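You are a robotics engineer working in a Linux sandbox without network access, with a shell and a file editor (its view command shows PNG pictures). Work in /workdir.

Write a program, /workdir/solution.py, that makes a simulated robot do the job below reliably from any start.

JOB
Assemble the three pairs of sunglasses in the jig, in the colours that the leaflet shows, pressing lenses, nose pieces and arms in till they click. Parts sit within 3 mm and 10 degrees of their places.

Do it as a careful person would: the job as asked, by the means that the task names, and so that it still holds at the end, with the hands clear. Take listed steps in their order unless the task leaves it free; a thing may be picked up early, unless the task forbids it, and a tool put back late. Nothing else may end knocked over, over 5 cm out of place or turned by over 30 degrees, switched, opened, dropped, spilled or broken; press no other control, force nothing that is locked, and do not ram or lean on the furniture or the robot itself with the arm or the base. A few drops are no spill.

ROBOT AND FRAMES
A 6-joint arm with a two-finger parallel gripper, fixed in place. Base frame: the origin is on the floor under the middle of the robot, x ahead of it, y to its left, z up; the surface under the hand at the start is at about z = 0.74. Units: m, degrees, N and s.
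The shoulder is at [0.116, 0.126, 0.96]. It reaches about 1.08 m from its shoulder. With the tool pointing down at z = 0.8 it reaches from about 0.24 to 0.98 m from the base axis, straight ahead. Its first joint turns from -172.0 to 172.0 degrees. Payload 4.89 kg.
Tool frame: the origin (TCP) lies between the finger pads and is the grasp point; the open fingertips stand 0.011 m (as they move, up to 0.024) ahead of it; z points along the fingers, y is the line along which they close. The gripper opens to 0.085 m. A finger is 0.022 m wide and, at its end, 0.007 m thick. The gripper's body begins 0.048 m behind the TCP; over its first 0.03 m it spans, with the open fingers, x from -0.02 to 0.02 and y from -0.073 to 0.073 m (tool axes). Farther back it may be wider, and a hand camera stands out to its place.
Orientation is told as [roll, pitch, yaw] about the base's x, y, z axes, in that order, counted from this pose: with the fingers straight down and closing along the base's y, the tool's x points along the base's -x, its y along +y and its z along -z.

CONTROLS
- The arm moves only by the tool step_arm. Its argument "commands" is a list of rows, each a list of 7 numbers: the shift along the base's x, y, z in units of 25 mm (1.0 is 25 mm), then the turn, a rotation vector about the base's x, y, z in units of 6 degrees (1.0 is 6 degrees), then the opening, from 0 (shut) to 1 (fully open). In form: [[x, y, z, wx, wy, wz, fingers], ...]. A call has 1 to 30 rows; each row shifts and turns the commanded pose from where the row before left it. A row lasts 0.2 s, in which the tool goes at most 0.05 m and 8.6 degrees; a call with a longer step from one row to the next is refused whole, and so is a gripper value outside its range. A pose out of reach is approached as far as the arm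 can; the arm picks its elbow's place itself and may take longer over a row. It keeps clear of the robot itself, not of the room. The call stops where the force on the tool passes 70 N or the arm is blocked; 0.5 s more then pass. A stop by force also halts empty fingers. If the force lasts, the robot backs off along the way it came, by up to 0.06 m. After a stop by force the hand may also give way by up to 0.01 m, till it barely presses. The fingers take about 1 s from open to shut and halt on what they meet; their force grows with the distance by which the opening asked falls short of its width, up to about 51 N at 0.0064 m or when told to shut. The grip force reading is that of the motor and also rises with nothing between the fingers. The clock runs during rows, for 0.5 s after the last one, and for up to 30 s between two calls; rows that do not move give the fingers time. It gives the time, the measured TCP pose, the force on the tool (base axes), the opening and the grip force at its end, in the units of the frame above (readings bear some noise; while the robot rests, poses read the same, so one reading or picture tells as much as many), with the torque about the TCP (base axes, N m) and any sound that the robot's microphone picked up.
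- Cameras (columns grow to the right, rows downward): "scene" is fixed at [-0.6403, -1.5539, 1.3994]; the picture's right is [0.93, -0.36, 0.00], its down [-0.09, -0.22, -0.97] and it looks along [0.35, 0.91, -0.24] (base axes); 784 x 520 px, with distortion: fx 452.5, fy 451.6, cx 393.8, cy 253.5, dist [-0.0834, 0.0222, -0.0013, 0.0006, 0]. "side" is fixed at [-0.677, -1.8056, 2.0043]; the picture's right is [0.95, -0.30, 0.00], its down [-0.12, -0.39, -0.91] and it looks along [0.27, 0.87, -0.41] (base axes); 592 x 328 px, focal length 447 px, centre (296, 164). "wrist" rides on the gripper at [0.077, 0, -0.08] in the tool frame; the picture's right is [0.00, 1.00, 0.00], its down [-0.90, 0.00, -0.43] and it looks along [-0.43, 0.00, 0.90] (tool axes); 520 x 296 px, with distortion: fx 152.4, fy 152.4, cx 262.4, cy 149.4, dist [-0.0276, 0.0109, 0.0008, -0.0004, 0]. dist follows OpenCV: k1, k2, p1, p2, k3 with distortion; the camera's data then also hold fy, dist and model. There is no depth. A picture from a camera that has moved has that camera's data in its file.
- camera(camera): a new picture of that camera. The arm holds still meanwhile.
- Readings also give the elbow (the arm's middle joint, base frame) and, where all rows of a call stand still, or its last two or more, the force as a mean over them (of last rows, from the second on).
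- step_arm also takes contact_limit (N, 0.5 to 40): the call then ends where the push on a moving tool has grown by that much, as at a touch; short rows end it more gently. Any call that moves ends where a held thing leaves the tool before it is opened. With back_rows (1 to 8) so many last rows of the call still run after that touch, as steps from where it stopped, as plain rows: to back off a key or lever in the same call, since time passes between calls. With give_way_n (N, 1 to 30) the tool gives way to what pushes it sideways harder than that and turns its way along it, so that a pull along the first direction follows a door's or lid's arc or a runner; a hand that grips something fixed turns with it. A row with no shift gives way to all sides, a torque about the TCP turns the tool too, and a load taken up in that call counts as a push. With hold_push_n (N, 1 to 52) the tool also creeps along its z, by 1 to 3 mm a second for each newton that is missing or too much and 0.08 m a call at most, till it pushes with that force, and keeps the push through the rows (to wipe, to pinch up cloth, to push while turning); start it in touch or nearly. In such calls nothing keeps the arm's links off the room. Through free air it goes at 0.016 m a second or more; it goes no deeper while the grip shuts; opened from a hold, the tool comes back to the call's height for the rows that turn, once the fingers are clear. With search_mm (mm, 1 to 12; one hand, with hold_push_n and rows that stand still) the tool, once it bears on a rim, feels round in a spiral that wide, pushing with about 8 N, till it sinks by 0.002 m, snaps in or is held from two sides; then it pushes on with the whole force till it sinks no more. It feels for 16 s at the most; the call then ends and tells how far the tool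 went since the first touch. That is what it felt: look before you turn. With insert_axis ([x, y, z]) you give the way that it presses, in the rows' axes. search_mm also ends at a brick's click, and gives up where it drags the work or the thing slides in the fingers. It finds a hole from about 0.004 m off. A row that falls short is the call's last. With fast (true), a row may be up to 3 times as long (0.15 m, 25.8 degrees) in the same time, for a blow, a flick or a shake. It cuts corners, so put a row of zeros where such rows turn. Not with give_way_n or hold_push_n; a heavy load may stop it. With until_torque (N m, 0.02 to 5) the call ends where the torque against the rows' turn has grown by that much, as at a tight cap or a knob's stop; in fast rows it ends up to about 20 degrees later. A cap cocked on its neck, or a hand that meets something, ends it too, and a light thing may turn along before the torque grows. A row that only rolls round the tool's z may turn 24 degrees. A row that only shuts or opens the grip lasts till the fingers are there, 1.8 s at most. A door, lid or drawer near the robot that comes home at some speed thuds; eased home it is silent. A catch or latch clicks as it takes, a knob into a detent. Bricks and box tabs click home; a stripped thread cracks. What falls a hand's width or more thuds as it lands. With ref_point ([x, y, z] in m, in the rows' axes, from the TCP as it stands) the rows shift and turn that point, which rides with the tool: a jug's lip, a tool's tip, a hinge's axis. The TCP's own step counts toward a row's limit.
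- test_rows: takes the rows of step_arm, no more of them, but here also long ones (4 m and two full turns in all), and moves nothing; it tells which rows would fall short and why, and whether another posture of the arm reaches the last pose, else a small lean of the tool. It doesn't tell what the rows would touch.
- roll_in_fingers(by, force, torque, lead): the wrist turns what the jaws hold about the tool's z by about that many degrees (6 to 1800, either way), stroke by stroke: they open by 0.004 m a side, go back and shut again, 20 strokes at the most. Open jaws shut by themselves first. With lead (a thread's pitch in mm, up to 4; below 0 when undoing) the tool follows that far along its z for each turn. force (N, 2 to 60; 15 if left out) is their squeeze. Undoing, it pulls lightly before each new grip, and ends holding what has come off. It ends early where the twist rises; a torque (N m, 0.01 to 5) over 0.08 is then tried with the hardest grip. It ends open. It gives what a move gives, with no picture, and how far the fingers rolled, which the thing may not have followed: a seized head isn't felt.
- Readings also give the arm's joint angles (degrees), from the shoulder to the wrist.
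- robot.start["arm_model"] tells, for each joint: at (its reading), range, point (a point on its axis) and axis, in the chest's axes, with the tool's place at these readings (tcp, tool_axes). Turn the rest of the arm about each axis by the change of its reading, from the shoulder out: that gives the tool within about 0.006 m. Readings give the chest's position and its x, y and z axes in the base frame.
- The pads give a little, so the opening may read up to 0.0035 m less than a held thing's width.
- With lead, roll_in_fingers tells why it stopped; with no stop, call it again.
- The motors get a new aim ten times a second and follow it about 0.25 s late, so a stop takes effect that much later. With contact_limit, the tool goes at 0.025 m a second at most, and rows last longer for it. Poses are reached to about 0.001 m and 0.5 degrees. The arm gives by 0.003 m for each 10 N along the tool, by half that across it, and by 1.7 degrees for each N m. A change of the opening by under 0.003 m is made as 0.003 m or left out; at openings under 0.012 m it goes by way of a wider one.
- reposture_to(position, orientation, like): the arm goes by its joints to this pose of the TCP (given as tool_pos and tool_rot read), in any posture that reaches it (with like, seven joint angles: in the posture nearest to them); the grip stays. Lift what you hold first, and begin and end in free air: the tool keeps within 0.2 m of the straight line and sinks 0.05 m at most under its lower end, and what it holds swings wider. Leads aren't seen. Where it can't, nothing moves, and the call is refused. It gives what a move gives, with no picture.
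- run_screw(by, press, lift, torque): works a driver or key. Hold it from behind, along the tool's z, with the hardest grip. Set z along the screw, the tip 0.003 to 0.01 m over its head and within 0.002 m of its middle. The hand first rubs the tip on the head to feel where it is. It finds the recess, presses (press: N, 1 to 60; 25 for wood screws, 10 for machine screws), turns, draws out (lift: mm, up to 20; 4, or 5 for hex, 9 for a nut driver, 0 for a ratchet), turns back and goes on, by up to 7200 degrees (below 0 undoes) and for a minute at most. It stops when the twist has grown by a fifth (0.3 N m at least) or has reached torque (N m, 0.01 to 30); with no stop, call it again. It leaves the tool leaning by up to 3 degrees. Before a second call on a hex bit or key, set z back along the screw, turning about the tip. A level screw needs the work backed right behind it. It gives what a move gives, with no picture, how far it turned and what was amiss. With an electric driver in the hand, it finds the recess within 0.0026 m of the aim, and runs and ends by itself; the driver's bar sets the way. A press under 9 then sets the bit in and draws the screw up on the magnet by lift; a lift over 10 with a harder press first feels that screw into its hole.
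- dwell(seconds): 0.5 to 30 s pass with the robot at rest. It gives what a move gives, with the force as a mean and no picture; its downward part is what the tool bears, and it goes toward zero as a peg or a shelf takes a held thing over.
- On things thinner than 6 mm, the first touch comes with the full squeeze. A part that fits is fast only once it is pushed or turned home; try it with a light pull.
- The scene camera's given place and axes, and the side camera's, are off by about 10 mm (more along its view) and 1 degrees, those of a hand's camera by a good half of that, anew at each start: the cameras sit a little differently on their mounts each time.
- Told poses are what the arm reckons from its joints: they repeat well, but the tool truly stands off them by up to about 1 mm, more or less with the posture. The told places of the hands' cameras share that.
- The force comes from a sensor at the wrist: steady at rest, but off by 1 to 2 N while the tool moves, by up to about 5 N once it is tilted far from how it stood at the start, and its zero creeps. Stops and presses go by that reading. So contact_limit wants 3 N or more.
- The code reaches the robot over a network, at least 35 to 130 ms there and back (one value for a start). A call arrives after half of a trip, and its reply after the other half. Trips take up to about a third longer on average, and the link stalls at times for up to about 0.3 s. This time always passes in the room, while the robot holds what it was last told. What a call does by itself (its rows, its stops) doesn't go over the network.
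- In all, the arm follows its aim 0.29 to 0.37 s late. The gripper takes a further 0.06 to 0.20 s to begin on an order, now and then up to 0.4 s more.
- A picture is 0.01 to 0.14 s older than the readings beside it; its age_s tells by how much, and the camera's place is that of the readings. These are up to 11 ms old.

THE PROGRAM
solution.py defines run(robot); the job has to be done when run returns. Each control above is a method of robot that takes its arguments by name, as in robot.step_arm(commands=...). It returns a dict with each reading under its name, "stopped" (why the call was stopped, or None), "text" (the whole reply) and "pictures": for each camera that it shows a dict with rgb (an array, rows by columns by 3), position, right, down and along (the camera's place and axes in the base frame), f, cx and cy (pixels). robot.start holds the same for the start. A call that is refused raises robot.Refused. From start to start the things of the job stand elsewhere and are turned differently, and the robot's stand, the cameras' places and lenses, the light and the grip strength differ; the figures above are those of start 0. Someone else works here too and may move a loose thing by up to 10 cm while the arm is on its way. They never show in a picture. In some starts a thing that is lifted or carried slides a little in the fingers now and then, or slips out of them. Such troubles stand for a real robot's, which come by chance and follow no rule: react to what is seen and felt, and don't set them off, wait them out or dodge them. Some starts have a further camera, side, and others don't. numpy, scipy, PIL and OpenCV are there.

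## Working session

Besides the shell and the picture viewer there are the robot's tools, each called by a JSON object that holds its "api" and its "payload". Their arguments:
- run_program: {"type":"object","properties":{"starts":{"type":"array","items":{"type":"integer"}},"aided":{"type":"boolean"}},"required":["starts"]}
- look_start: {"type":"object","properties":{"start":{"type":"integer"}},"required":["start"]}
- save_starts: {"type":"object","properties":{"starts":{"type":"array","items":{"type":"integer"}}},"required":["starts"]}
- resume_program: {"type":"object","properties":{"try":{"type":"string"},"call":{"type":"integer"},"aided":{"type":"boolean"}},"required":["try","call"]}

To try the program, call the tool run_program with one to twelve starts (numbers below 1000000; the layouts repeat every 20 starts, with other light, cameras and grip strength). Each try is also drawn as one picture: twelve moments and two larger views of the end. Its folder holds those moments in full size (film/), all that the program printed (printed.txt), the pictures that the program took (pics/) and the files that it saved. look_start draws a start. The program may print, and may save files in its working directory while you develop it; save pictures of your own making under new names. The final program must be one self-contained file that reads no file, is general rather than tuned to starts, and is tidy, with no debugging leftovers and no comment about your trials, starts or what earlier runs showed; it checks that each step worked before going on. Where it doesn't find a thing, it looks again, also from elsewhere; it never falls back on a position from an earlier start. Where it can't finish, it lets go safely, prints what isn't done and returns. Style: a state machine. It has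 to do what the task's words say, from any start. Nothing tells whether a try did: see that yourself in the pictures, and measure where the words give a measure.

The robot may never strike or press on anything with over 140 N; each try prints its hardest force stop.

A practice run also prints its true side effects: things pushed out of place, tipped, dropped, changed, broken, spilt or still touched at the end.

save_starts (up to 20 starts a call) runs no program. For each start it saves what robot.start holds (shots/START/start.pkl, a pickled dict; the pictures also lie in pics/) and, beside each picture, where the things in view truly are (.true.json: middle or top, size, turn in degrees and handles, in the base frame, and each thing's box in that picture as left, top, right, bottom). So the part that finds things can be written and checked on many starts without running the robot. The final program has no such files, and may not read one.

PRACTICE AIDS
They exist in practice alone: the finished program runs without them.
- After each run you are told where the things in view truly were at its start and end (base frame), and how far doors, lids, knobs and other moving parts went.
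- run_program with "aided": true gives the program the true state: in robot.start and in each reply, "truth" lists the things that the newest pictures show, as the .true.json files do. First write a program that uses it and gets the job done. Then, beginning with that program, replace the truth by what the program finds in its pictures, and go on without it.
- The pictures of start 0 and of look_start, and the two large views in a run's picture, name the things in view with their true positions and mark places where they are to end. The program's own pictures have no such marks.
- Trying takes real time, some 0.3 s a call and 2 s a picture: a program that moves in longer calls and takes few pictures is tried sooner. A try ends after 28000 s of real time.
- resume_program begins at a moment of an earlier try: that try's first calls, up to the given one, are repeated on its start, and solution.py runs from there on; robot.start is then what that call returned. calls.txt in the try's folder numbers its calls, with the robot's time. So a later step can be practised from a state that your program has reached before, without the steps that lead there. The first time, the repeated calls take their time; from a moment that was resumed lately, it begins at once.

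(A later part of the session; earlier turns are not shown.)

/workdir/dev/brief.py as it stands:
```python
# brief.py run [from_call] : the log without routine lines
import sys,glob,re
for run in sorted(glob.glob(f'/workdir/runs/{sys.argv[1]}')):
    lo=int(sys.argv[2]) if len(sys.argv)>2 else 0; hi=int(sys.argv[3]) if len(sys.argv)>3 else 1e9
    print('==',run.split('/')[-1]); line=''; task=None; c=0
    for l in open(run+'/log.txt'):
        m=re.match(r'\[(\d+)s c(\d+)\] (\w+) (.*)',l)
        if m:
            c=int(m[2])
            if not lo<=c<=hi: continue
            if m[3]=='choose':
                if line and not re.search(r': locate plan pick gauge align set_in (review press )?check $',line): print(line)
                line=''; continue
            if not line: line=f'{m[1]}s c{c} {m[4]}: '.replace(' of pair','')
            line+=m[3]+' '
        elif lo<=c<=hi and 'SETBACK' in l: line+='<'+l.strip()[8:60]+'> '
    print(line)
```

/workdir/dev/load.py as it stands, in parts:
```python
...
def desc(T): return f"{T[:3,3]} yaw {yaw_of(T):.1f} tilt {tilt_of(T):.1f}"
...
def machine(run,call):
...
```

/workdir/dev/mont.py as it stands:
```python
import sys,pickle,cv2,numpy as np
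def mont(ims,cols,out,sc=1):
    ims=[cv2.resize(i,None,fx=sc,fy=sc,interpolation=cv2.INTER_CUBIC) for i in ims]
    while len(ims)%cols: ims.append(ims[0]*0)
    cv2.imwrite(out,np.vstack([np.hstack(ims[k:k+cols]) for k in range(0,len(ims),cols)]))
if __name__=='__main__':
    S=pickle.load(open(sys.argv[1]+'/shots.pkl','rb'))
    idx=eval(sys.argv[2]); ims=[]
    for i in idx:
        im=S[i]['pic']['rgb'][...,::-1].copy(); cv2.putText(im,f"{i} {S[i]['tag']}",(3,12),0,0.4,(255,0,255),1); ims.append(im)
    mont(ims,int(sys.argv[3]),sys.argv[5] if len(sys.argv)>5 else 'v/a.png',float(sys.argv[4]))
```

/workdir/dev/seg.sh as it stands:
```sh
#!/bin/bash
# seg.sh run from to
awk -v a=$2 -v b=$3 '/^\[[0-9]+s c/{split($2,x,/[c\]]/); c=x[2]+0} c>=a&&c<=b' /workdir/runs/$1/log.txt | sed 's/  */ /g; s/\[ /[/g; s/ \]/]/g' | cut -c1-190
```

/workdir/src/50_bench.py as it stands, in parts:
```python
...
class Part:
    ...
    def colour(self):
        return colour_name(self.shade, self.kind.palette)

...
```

{"api": "run_program", "payload": {"starts": [1,3,4,5,6,7], "aided": true}}

```text
start 1: the program ran to its end; ended at 2090 s after 1470 calls; force stops 1, the hardest at 70 N; side effects: none; picture: runs/029_start1/film.png
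truly, at the start (base frame, m): black frame middle [0.696, 0.134, 0.747], turned -93.0 degrees; red frame middle [0.588, 0.257, 0.747], turned 52.0 degrees; white frame middle [0.924, 0.1, 0.747], turned 21.0 degrees; green lens middle [0.665, -0.273, 0.763], turned -90.0 degrees; green lens middle [0.75, -0.338, 0.763], turned -90.0 degrees; brown lens middle [0.658, -0.349, 0.763], turned -89.0 degrees; brown lens middle [0.83, -0.26, 0.762], turned -91.0 degrees; blue lens middle [0.75, -0.273, 0.763], turned -90.0 degrees; blue lens middle [0.835, -0.344, 0.763], turned -96.0 degrees; nose piece middle [0.78, 0.107, 0.745], turned -4.0 degrees; nose piece middle [0.577, 0.113, 0.745], turned 56.0 degrees; nose piece middle [0.794, 0.272, 0.745], turned 122.0 degrees; black arm middle [0.81, -0.461, 0.814], turned 0.0 degrees; black arm middle [0.69, -0.461, 0.814], turned 0.0 degrees; red arm middle [0.65, -0.461, 0.814], turned 0.0 degrees; red arm middle [0.77, -0.461, 0.814], turned 0.0 degrees
truly, at the end (base frame, m): black frame middle [0.84, -0.071, 0.757], turned -90.0 degrees; red frame middle [0.755, -0.07, 0.757], turned -91.0 degrees; white frame middle [0.671, -0.071, 0.757], turned -90.0 degrees; green lens middle [0.84, -0.037, 0.754], turned -90.0 degrees; green lens middle [0.84, -0.105, 0.754], turned -90.0 degrees; brown lens middle [0.755, -0.036, 0.754], turned -89.0 degrees; brown lens middle [0.755, -0.104, 0.754], turned -91.0 degrees; blue lens middle [0.671, -0.105, 0.754], turned -89.0 degrees; blue lens middle [0.671, -0.037, 0.754], turned -90.0 degrees; nose piece middle [0.843, -0.071, 0.76], turned -89.0 degrees; nose piece middle [0.758, -0.07, 0.76], turned -90.0 degrees; black arm middle [0.81, -0.461, 0.814], turned 0.0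 degrees; black arm middle [0.69, -0.461, 0.814], turned 0.0 degrees; red arm middle [0.65, -0.461, 0.814], turned 0.0 degrees; red arm middle [0.77, -0.461, 0.814], turned 0.0 degrees; white arm middle [0.73, -0.461, 0.814], turned 0.0 degrees
806s align red frame of pair 2: a move was stopped: stopped in row 10: the held thing left the tool; t
1489s align nose piece of pair 2: it slipped out of the fingers
nose piece of pair 1: there is no room to grip it
nose piece of pair 1: there is no room to grip it
1645s locate nose piece of pair 1: it is no longer where it was
1779s locate nose piece of pair 1: it is no longer where it was
2037s locate nose piece of pair 1: there is no room to look
2042s locate nose piece of pair 1: there is no room to look
2048s locate nose piece of pair 1: there is no room to look
2055s locate nose piece of pair 1: there is no room to look
2059s locate nose piece of pair 1: there is no room to look
2065s locate nose piece of pair 1: there is no room to look
2072s locate nose piece of pair 1: there is no room to look
2077s locate nose piece of pair 1: there is no room to look
2083s locate nose piece of pair 1: there is no room to look
2090s locate nose piece of pair 1: there is no room to look

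start 3: the program ran to its end; ended at 397 s after 300 calls; force stops 0; side effects: ws white is still touched; picture: runs/029_start3/film.png
truly, at the start (base frame, m): black frame middle [0.442, 0.058, 0.747], turned 83.0 degrees; red frame middle [0.472, 0.329, 0.747], turned -111.0 degrees; white frame middle [0.668, 0.241, 0.747], turned -104.0 degrees; green lens middle [0.517, -0.263, 0.763], turned -93.0 degrees; green lens middle [0.626, -0.346, 0.757], turned -85.0 degrees; brown lens middle [0.52, -0.342, 0.763], turned -79.0 degrees; blue lens middle [0.603, -0.269, 0.763], turned -82.0 degrees; blue lens middle [0.685, -0.338, 0.763], turned -90.0 degrees; nose piece middle [0.541, 0.162, 0.745], turned -157.0 degrees; nose piece middle [0.599, 0.08, 0.745], turned 55.0 degrees; black arm middle [0.66, -0.461, 0.814], turned 0.0 degrees; black arm middle [0.54, -0.461, 0.814], turned 0.0 degrees; red arm middle [0.5, -0.461, 0.814], turned 0.0 degrees; red arm middle [0.62, -0.461, 0.814], turned 0.0 degrees; white arm middle [0.58, -0.461, 0.814], turned 0.0 degrees; white arm middle [0.7, -0.461, 0.814], turned 0.0 degrees
truly, at the end (base frame, m): black frame middle [0.689, -0.071, 0.757], turned -90.0 degrees; red frame middle [0.605, -0.07, 0.757], turned -90.0 degrees; white frame middle [0.52, -0.07, 0.771], turned -90.0 degrees; green lens middle [0.517, -0.263, 0.763], turned -93.0 degrees; green lens middle [0.626, -0.346, 0.757], turned -85.0 degrees; brown lens middle [0.52, -0.342, 0.763], turned -79.0 degrees; brown lens middle [0.681, -0.26, 0.763], turned -86.0 degrees; blue lens middle [0.603, -0.269, 0.763], turned -82.0 degrees; blue lens middle [0.685, -0.338, 0.763], turned -90.0 degrees; nose piece middle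 [0.541, 0.162, 0.745], turned -157.0 degrees; nose piece middle [0.599, 0.08, 0.745], turned 55.0 degrees; black arm middle [0.66, -0.461, 0.814], turned 0.0 degrees; black arm middle [0.54, -0.461, 0.814], turned 0.0 degrees; red arm middle [0.5, -0.461, 0.814], turned 0.0 degrees; red arm middle [0.62, -0.461, 0.814], turned 0.0 degrees; white arm middle [0.58, -0.461, 0.814], turned 0.0 degrees
354s align white frame of pair 1: its seat is not to be seen
358s align white frame of pair 1: its seat is not to be seen
361s align white frame of pair 1: its seat is not to be seen
364s align white frame of pair 1: its seat is not to be seen
367s align white frame of pair 1: its seat is not to be seen
371s align white frame of pair 1: its seat is not to be seen
374s align white frame of pair 1: its seat is not to be seen
377s align white frame of pair 1: its seat is not to be seen
380s align white frame of pair 1: its seat is not to be seen
384s align white frame of pair 1: its seat is not to be seen
387s align white frame of pair 1: its seat is not to be seen
390s align white frame of pair 1: its seat is not to be seen
394s align white frame of pair 1: its seat is not to be seen
397s align white frame of pair 1: its seat is not to be seen

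start 4: the program ran to its end; ended at 2268 s after 1580 calls; force stops 1, the hardest at 70 N; side effects: none; picture: runs/029_start4/film.png
truly, at the start (base frame, m): black frame middle [0.597, 0.203, 0.747], turned -89.0 degrees; red frame middle [0.503, 0.426, 0.747], turned -90.0 degrees; white frame middle [0.677, 0.093, 0.747], turned -87.0 degrees; green lens middle [0.544, -0.268, 0.756], turned -95.0 degrees; green lens middle [0.6, -0.337, 0.763], turned -90.0 degrees; brown lens middle [0.512, -0.337, 0.763], turned -83.0 degrees; brown lens middle [0.69, -0.265, 0.763], turned -92.0 degrees; blue lens middle [0.603, -0.264, 0.763], turned -83.0 degrees; blue lens middle [0.69, -0.344, 0.763], turned -86.0 degrees; nose piece middle [0.411, -0.047, 0.745], turned -59.0 degrees; nose piece middle [0.412, 0.282, 0.745], turned -100.0 degrees; nose piece middle [0.493, 0.228, 0.745], turned 33.0 degrees; black arm middle [0.66, -0.461, 0.814], turned 0.0 degrees; black arm middle [0.54, -0.461, 0.814], turned 0.0 degrees; red arm middle [0.5, -0.461, 0.814], turned 0.0 degrees; red arm middle [0.62, -0.461, 0.814], turned 0.0 degrees
truly, at the end (base frame, m): black frame middle [0.689, -0.069, 0.757], turned -90.0 degrees; red frame middle [0.604, -0.071, 0.757], turned -90.0 degrees; white frame middle [0.52, -0.071, 0.757], turned -90.0 degrees; green lens middle [0.689, -0.103, 0.754], turned -92.0 degrees; green lens middle [0.689, -0.035, 0.754], turned -88.0 degrees; brown lens middle [0.604, -0.037, 0.754], turned -90.0 degrees; brown lens middle [0.605, -0.105, 0.754], turned -87.0 degrees; blue lens middle [0.52, -0.037, 0.754], turned -89.0 degrees; blue lens middle [0.52, -0.105, 0.754], turned -90.0 degrees; nose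 piece middle [0.607, -0.071, 0.76], turned -89.0 degrees; nose piece middle [0.523, -0.071, 0.76], turned -89.0 degrees; nose piece middle [0.692, -0.069, 0.76], turned -90.0 degrees; black arm middle [0.689, -0.136, 0.823], turned -89.0 degrees; black arm middle [0.689, -0.003, 0.823], turned -90.0 degrees; red arm middle [0.604, -0.004, 0.823], turned -89.0 degrees; red arm middle [0.605, -0.138, 0.823], turned -89.0 degrees
743s locate brown lens of pair 2: it is no longer where it was
brown lens of pair 2: it is not to be found
All three pairs are assembled.

start 5: the program ran to its end; ended at 1466 s after 969 calls; force stops 0; side effects: none; picture: runs/029_start5/film.png
truly, at the start (base frame, m): black frame middle [0.683, 0.015, 0.747], turned 19.0 degrees; red frame middle [0.518, 0.094, 0.747], turned -84.0 degrees; white frame middle [0.663, 0.339, 0.747], turned -137.0 degrees; green lens middle [0.612, -0.321, 0.763], turned -92.0 degrees; green lens middle [0.705, -0.395, 0.763], turned -86.0 degrees; brown lens middle [0.647, -0.395, 0.749], turned -98.0 degrees; brown lens middle [0.792, -0.311, 0.762], turned -82.0 degrees; blue lens middle [0.696, -0.314, 0.763], turned -87.0 degrees; blue lens middle [0.781, -0.392, 0.763], turned -98.0 degrees; nose piece middle [0.725, 0.183, 0.745], turned -45.0 degrees; nose piece middle [0.714, 0.137, 0.745], turned -130.0 degrees; black arm middle [0.76, -0.511, 0.814], turned 0.0 degrees; black arm middle [0.64, -0.511, 0.814], turned 0.0 degrees; red arm middle [0.6, -0.511, 0.814], turned 0.0 degrees; red arm middle [0.72, -0.511, 0.814], turned 0.0 degrees; white arm middle [0.68, -0.511, 0.814], turned 0.0 degrees
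truly, at the end (base frame, m): black frame middle [0.79, -0.121, 0.757], turned -89.0 degrees; red frame middle [0.705, -0.121, 0.757], turned -90.0 degrees; white frame middle [0.62, -0.12, 0.757], turned -90.0 degrees; green lens middle [0.79, -0.087, 0.754], turned -89.0 degrees; green lens middle [0.79, -0.155, 0.754], turned -88.0 degrees; brown lens middle [0.705, -0.087, 0.754], turned -90.0 degrees; brown lens middle [0.705, -0.155, 0.754], turned -89.0 degrees; blue lens middle [0.62, -0.154, 0.754], turned -89.0 degrees; blue lens middle [0.62, -0.086, 0.754], turned -89.0 degrees; nose piece middle [0.708, -0.121, 0.76], turned -90.0 degrees; nose piece middle [0.623, -0.12, 0.761], turned -89.0 degrees; nose piece middle [0.793, -0.121, 0.76], turned -89.0 degrees; black arm middle [0.791, -0.188, 0.823], turned -88.0 degrees; black arm middle [0.789, -0.054, 0.823], turned -90.0 degrees; red arm middle [0.705, -0.054, 0.823], turned -90.0 degrees; red arm middle [0.705, -0.188, 0.823], turned -90.0 degrees
1205s gauge white arm of pair 1: a move was stopped: stopped in row 5: the held thing left the tool; th
1279s gauge white arm of pair 1: a move was stopped: stopped in row 8: the held thing left the tool; th
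All three pairs are assembled.

start 6: the program ran to its end; ended at 3896 s after 2369 calls; force stops 1, the hardest at 70 N; side effects: none; picture: runs/029_start6/film.png
truly, at the start (base frame, m): black frame middle [0.655, 0.101, 0.747], turned -124.0 degrees; red frame middle [0.511, 0.16, 0.747], turned 112.0 degrees; white frame middle [0.719, 0.293, 0.747], turned 77.0 degrees; green lens middle [0.543, -0.314, 0.756], turned -85.0 degrees; green lens middle [0.607, -0.399, 0.763], turned -100.0 degrees; brown lens middle [0.515, -0.388, 0.763], turned -90.0 degrees; brown lens middle [0.685, -0.313, 0.763], turned -98.0 degrees; blue lens middle [0.6, -0.323, 0.763], turned -90.0 degrees; blue lens middle [0.686, -0.391, 0.763], turned -87.0 degrees; nose piece middle [0.561, 0.358, 0.745], turned 18.0 degrees; nose piece middle [0.65, 0.263, 0.745], turned -170.0 degrees; nose piece middle [0.581, 0.268, 0.745], turned 55.0 degrees; black arm middle [0.66, -0.511, 0.814], turned 0.0 degrees; black arm middle [0.54, -0.511, 0.814], turned 0.0 degrees; red arm middle [0.5, -0.511, 0.814], turned 0.0 degrees; red arm middle [0.62, -0.511, 0.814], turned 0.0 degrees
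truly, at the end (base frame, m): black frame middle [0.69, -0.12, 0.757], turned -90.0 degrees; red frame middle [0.605, -0.119, 0.757], turned -90.0 degrees; white frame middle [0.519, -0.12, 0.757], turned -90.0 degrees; green lens middle [0.69, -0.154, 0.754], turned -90.0 degrees; brown lens middle [0.605, -0.085, 0.754], turned -90.0 degrees; brown lens middle [0.605, -0.153, 0.754], turned -88.0 degrees; blue lens middle [0.519, -0.086, 0.754], turned -89.0 degrees; blue lens middle [0.519, -0.154, 0.754], turned -90.0 degrees; black arm middle [0.66, -0.511, 0.814], turned 0.0 degrees; black arm middle [0.54, -0.511, 0.814], turned 0.0 degrees; red arm middle [0.5, -0.511, 0.814], turned 0.0 degrees; red arm middle [0.62, -0.511, 0.814], turned 0.0 degrees; white arm middle [0.58, -0.511, 0.814], turned 0.0 degrees; white arm middle [0.7, -0.511, 0.814], turned 0.0 degrees
811s review green lens of pair 3: it doesn't lie in its seat
825s locate green lens of pair 3: it is no longer where it was
green lens of pair 3: it is not to be found
green lens of pair 3: there is no room to grip it
green lens of pair 3: there is no room to grip it
green lens of pair 3: there is no room to grip it
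green lens of pair 3: there is no room to grip it
green lens of pair 3: there is no room to grip it
green lens of pair 3: there is no room to grip it
green lens of pair 3: there is no room to grip it
green lens of pair 3: there is no room to grip it
green lens of pair 3: there is no room to grip it
green lens of pair 3: there is no room to grip it
green lens of pair 3: there is no room to grip it
green lens of pair 3: there is no room to grip it
green lens of pair 3: there is no room to grip it
green lens of pair 3: there is no room to grip it
1718s locate green lens of pair 3: it is no longer where it was
white arm of pair 1: it is not to be found
white arm of pair 1: it is not to be found
white arm of pair 1: it is not to be found

start 7: the program ran to its end; ended at 3673 s after 2172 calls; force stops 0; side effects: none; picture: runs/029_start7/film.png
truly, at the start (base frame, m): black frame middle [0.877, -0.033, 0.747], turned -101.0 degrees; red frame middle [0.572, 0.501, 0.747], turned -176.0 degrees; white frame middle [0.834, 0.216, 0.747], turned -9.0 degrees; green lens middle [0.596, -0.21, 0.749], turned -92.0 degrees; green lens middle [0.649, -0.293, 0.763], turned -102.0 degrees; brown lens middle [0.572, -0.282, 0.763], turned -106.0 degrees; brown lens middle [0.713, -0.215, 0.758], turned -90.0 degrees; blue lens middle [0.65, -0.223, 0.763], turned -90.0 degrees; blue lens middle [0.735, -0.288, 0.763], turned -90.0 degrees; nose piece middle [0.644, 0.143, 0.745], turned 55.0 degrees; nose piece middle [0.558, 0.246, 0.745], turned -16.0 degrees; nose piece middle [0.756, 0.32, 0.745], turned 56.0 degrees; black arm middle [0.71, -0.411, 0.814], turned 0.0 degrees; black arm middle [0.59, -0.411, 0.814], turned 0.0 degrees;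 red arm middle [0.55, -0.411, 0.814], turned 0.0 degrees; red arm middle [0.67, -0.411, 0.814], turned 0.0 degrees
truly, at the end (base frame, m): black frame middle [0.741, -0.02, 0.757], turned -90.0 degrees; red frame middle [0.655, -0.021, 0.757], turned -90.0 degrees; white frame middle [0.57, -0.02, 0.757], turned -90.0 degrees; green lens middle [0.741, 0.014, 0.754], turned -89.0 degrees; green lens middle [0.741, -0.054, 0.754], turned -90.0 degrees; brown lens middle [0.655, 0.013, 0.754], turned -88.0 degrees; brown lens middle [0.655, -0.055, 0.754], turned -92.0 degrees; blue lens middle [0.57, -0.054, 0.754], turned -87.0 degrees; blue lens middle [0.57, 0.014, 0.754], turned -91.0 degrees; black arm middle [0.71, -0.411, 0.814], turned 0.0 degrees; black arm middle [0.59, -0.411, 0.814], turned 0.0 degrees; red arm middle [0.55, -0.411, 0.814], turned 0.0 degrees; red arm middle [0.67, -0.411, 0.814], turned 0.0 degrees; white arm middle [0.63, -0.411, 0.814], turned 0.0 degrees; white arm middle [0.75, -0.411, 0.814], turned 0.0 degrees
858s locate brown lens of pair 2: it is no longer where it was
895s locate brown lens of pair 2: it is no longer where it was
931s locate brown lens of pair 2: it is no longer where it was
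white arm of pair 1: it is not to be found
white arm of pair 1: it is not to be found
white arm of pair 1: it is not to be found
white arm of pair 1: it is not to be found
```

```bash
cd /workdir; python dev/brief.py '029*'; ls runs/029_start1
```

```text
== 029_start1
0s c0 : survey calibrate take_stock read_leaflet 
775s c537 red frame 2: locate plan pick gauge align <a move was stopped: stopped in row 10: the held thin> recover 
809s c557 red frame 2: search 
879s c604 red frame 2: locate plan pick gauge set_aside 
1206s c824 brown lens 2: locate plan pick gauge set_aside 
1305s c882 brown lens 2: locate plan pick gauge set_aside 
1457s c981 nose piece 2: locate plan pick gauge align <it slipped out of the fingers> recover 
1493s c1003 nose piece 2: search 
1527s c1027 nose piece 2: locate plan pick gauge set_aside 
1617s c1085 nose piece 1: locate plan put_off 
1626s c1094 nose piece 1: locate plan put_off 
1634s c1103 nose piece 1: locate <it is no longer where it was> recover 
1648s c1114 nose piece 1: search 
1767s c1213 nose piece 1: locate <it is no longer where it was> recover 
1782s c1225 nose piece 1: search 
2033s c1403 nose piece 1: locate <there is no room to look> recover 
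2040s c1411 nose piece 1: locate <there is no room to look> recover 
2044s c1416 nose piece 1: locate <there is no room to look> recover 
2050s c1423 nose piece 1: locate <there is no room to look> recover 
2057s c1431 nose piece 1: locate <there is no room to look> recover 
2062s c1436 nose piece 1: locate <there is no room to look> recover 
2068s c1443 nose piece 1: locate <there is no room to look> recover 
2075s c1451 nose piece 1: locate <there is no room to look> recover 
2080s c1456 nose piece 1: locate <there is no room to look> recover 
2086s c1463 nose piece 1: locate <there is no room to look> 
== 029_start3
0s c0 : survey calibrate take_stock read_leaflet 
323s c213 white frame 1: locate plan pick gauge align <its seat is not to be seen> recover gauge align <its seat is not to be seen> recover gauge align <its seat is not to be seen> recover gauge align <its seat is not to be seen> recover gauge align <its seat is not to be seen> recover gauge align <its seat is not to be seen> recover gauge align <its seat is not to be seen> recover gauge align <its seat is not to be seen> recover gauge align <its seat is not to be seen> recover gauge align <its seat is not to be seen> recover gauge align <its seat is not to be seen> recover gauge align <its seat is not to be seen> recover gauge align <its seat is not to be seen> recover gauge align <its seat is not to be seen> 
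== 029_start4
0s c0 : survey calibrate take_stock read_leaflet 
730s c507 brown lens 2: locate <it is no longer where it was> recover 
746s c518 brown lens 2: search 
1480s c1051 brown lens 2: search 
1516s c1075 green lens 3: search 
1675s c1184 green lens 3: locate plan pick gauge set_aside 
2258s c1573 white arm 1: inspect finish 
== 029_start5
0s c0 : survey calibrate take_stock read_leaflet 
321s c221 brown lens 2: locate plan pick gauge set_aside 
642s c443 brown lens 2: locate plan pick gauge set_aside 
1176s c810 white arm 1: locate plan pick gauge <a move was stopped: stopped in row 5: the held thing> recover 
1208s c827 white arm 1: search 
1247s c851 white arm 1: locate plan pick gauge <a move was stopped: stopped in row 8: the held thing> recover 
1282s c866 white arm 1: search 
1307s c881 white arm 1: locate plan pick gauge set_aside 
1353s c902 white arm 1: locate plan pick gauge set_aside 
1457s c962 white arm 1: inspect finish 
== 029_start6
0s c0 : survey calibrate take_stock read_leaflet 
722s c490 green lens 3: locate plan pick gauge set_aside 
756s c511 green lens 3: locate plan pick gauge align set_in review nudge review <it doesn't lie in its seat> recover 
814s c549 green lens 3: locate <it is no longer where it was> recover 
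828s c560 green lens 3: search 
1393s c954 green lens 3: search 
1506s c1041 green lens 3: locate plan put_off 
1518s c1050 green lens 3: locate plan put_off 
1534s c1059 green lens 3: locate plan put_off 
1547s c1068 green lens 3: locate plan put_off 
1560s c1077 green lens 3: locate plan put_off 
1577s c1086 green lens 3: locate plan put_off 
1589s c1095 green lens 3: locate plan put_off 
1603s c1104 green lens 3: locate plan put_off 
1619s c1113 green lens 3: locate plan put_off 
1632s c1122 green lens 3: locate plan put_off 
1645s c1131 green lens 3: locate plan put_off 
1662s c1140 green lens 3: locate plan put_off 
1674s c1149 green lens 3: locate plan put_off 
1687s c1158 green lens 3: locate plan put_off 
1701s c1167 green lens 3: locate <it is no longer where it was> recover 
1721s c1178 green lens 3: locate plan pick gauge set_aside 
1980s c1360 white arm 1: search 
2519s c1649 white arm 1: search 
3130s c1976 white arm 1: search 
== 029_start7
0s c0 : survey calibrate take_stock read_leaflet 
644s c434 green lens 3: locate plan pick gauge set_aside 
846s c573 brown lens 2: locate <it is no longer where it was> recover 
861s c584 brown lens 2: search 
881s c599 brown lens 2: locate <it is no longer where it was> recover 
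898s c610 brown lens 2: search 
920s c625 brown lens 2: locate <it is no longer where it was> recover 
934s c636 brown lens 2: search 
970s c663 brown lens 2: locate plan pick gauge set_aside 
1244s c861 white arm 1: search 
1815s c1173 white arm 1: search 
2400s c1484 white arm 1: search 
3126s c1875 white arm 1: search 
bench.pk
calls.txt
film
film.png
log.txt
pics
printed.txt
shots.pk
solution.py
states.pk
```

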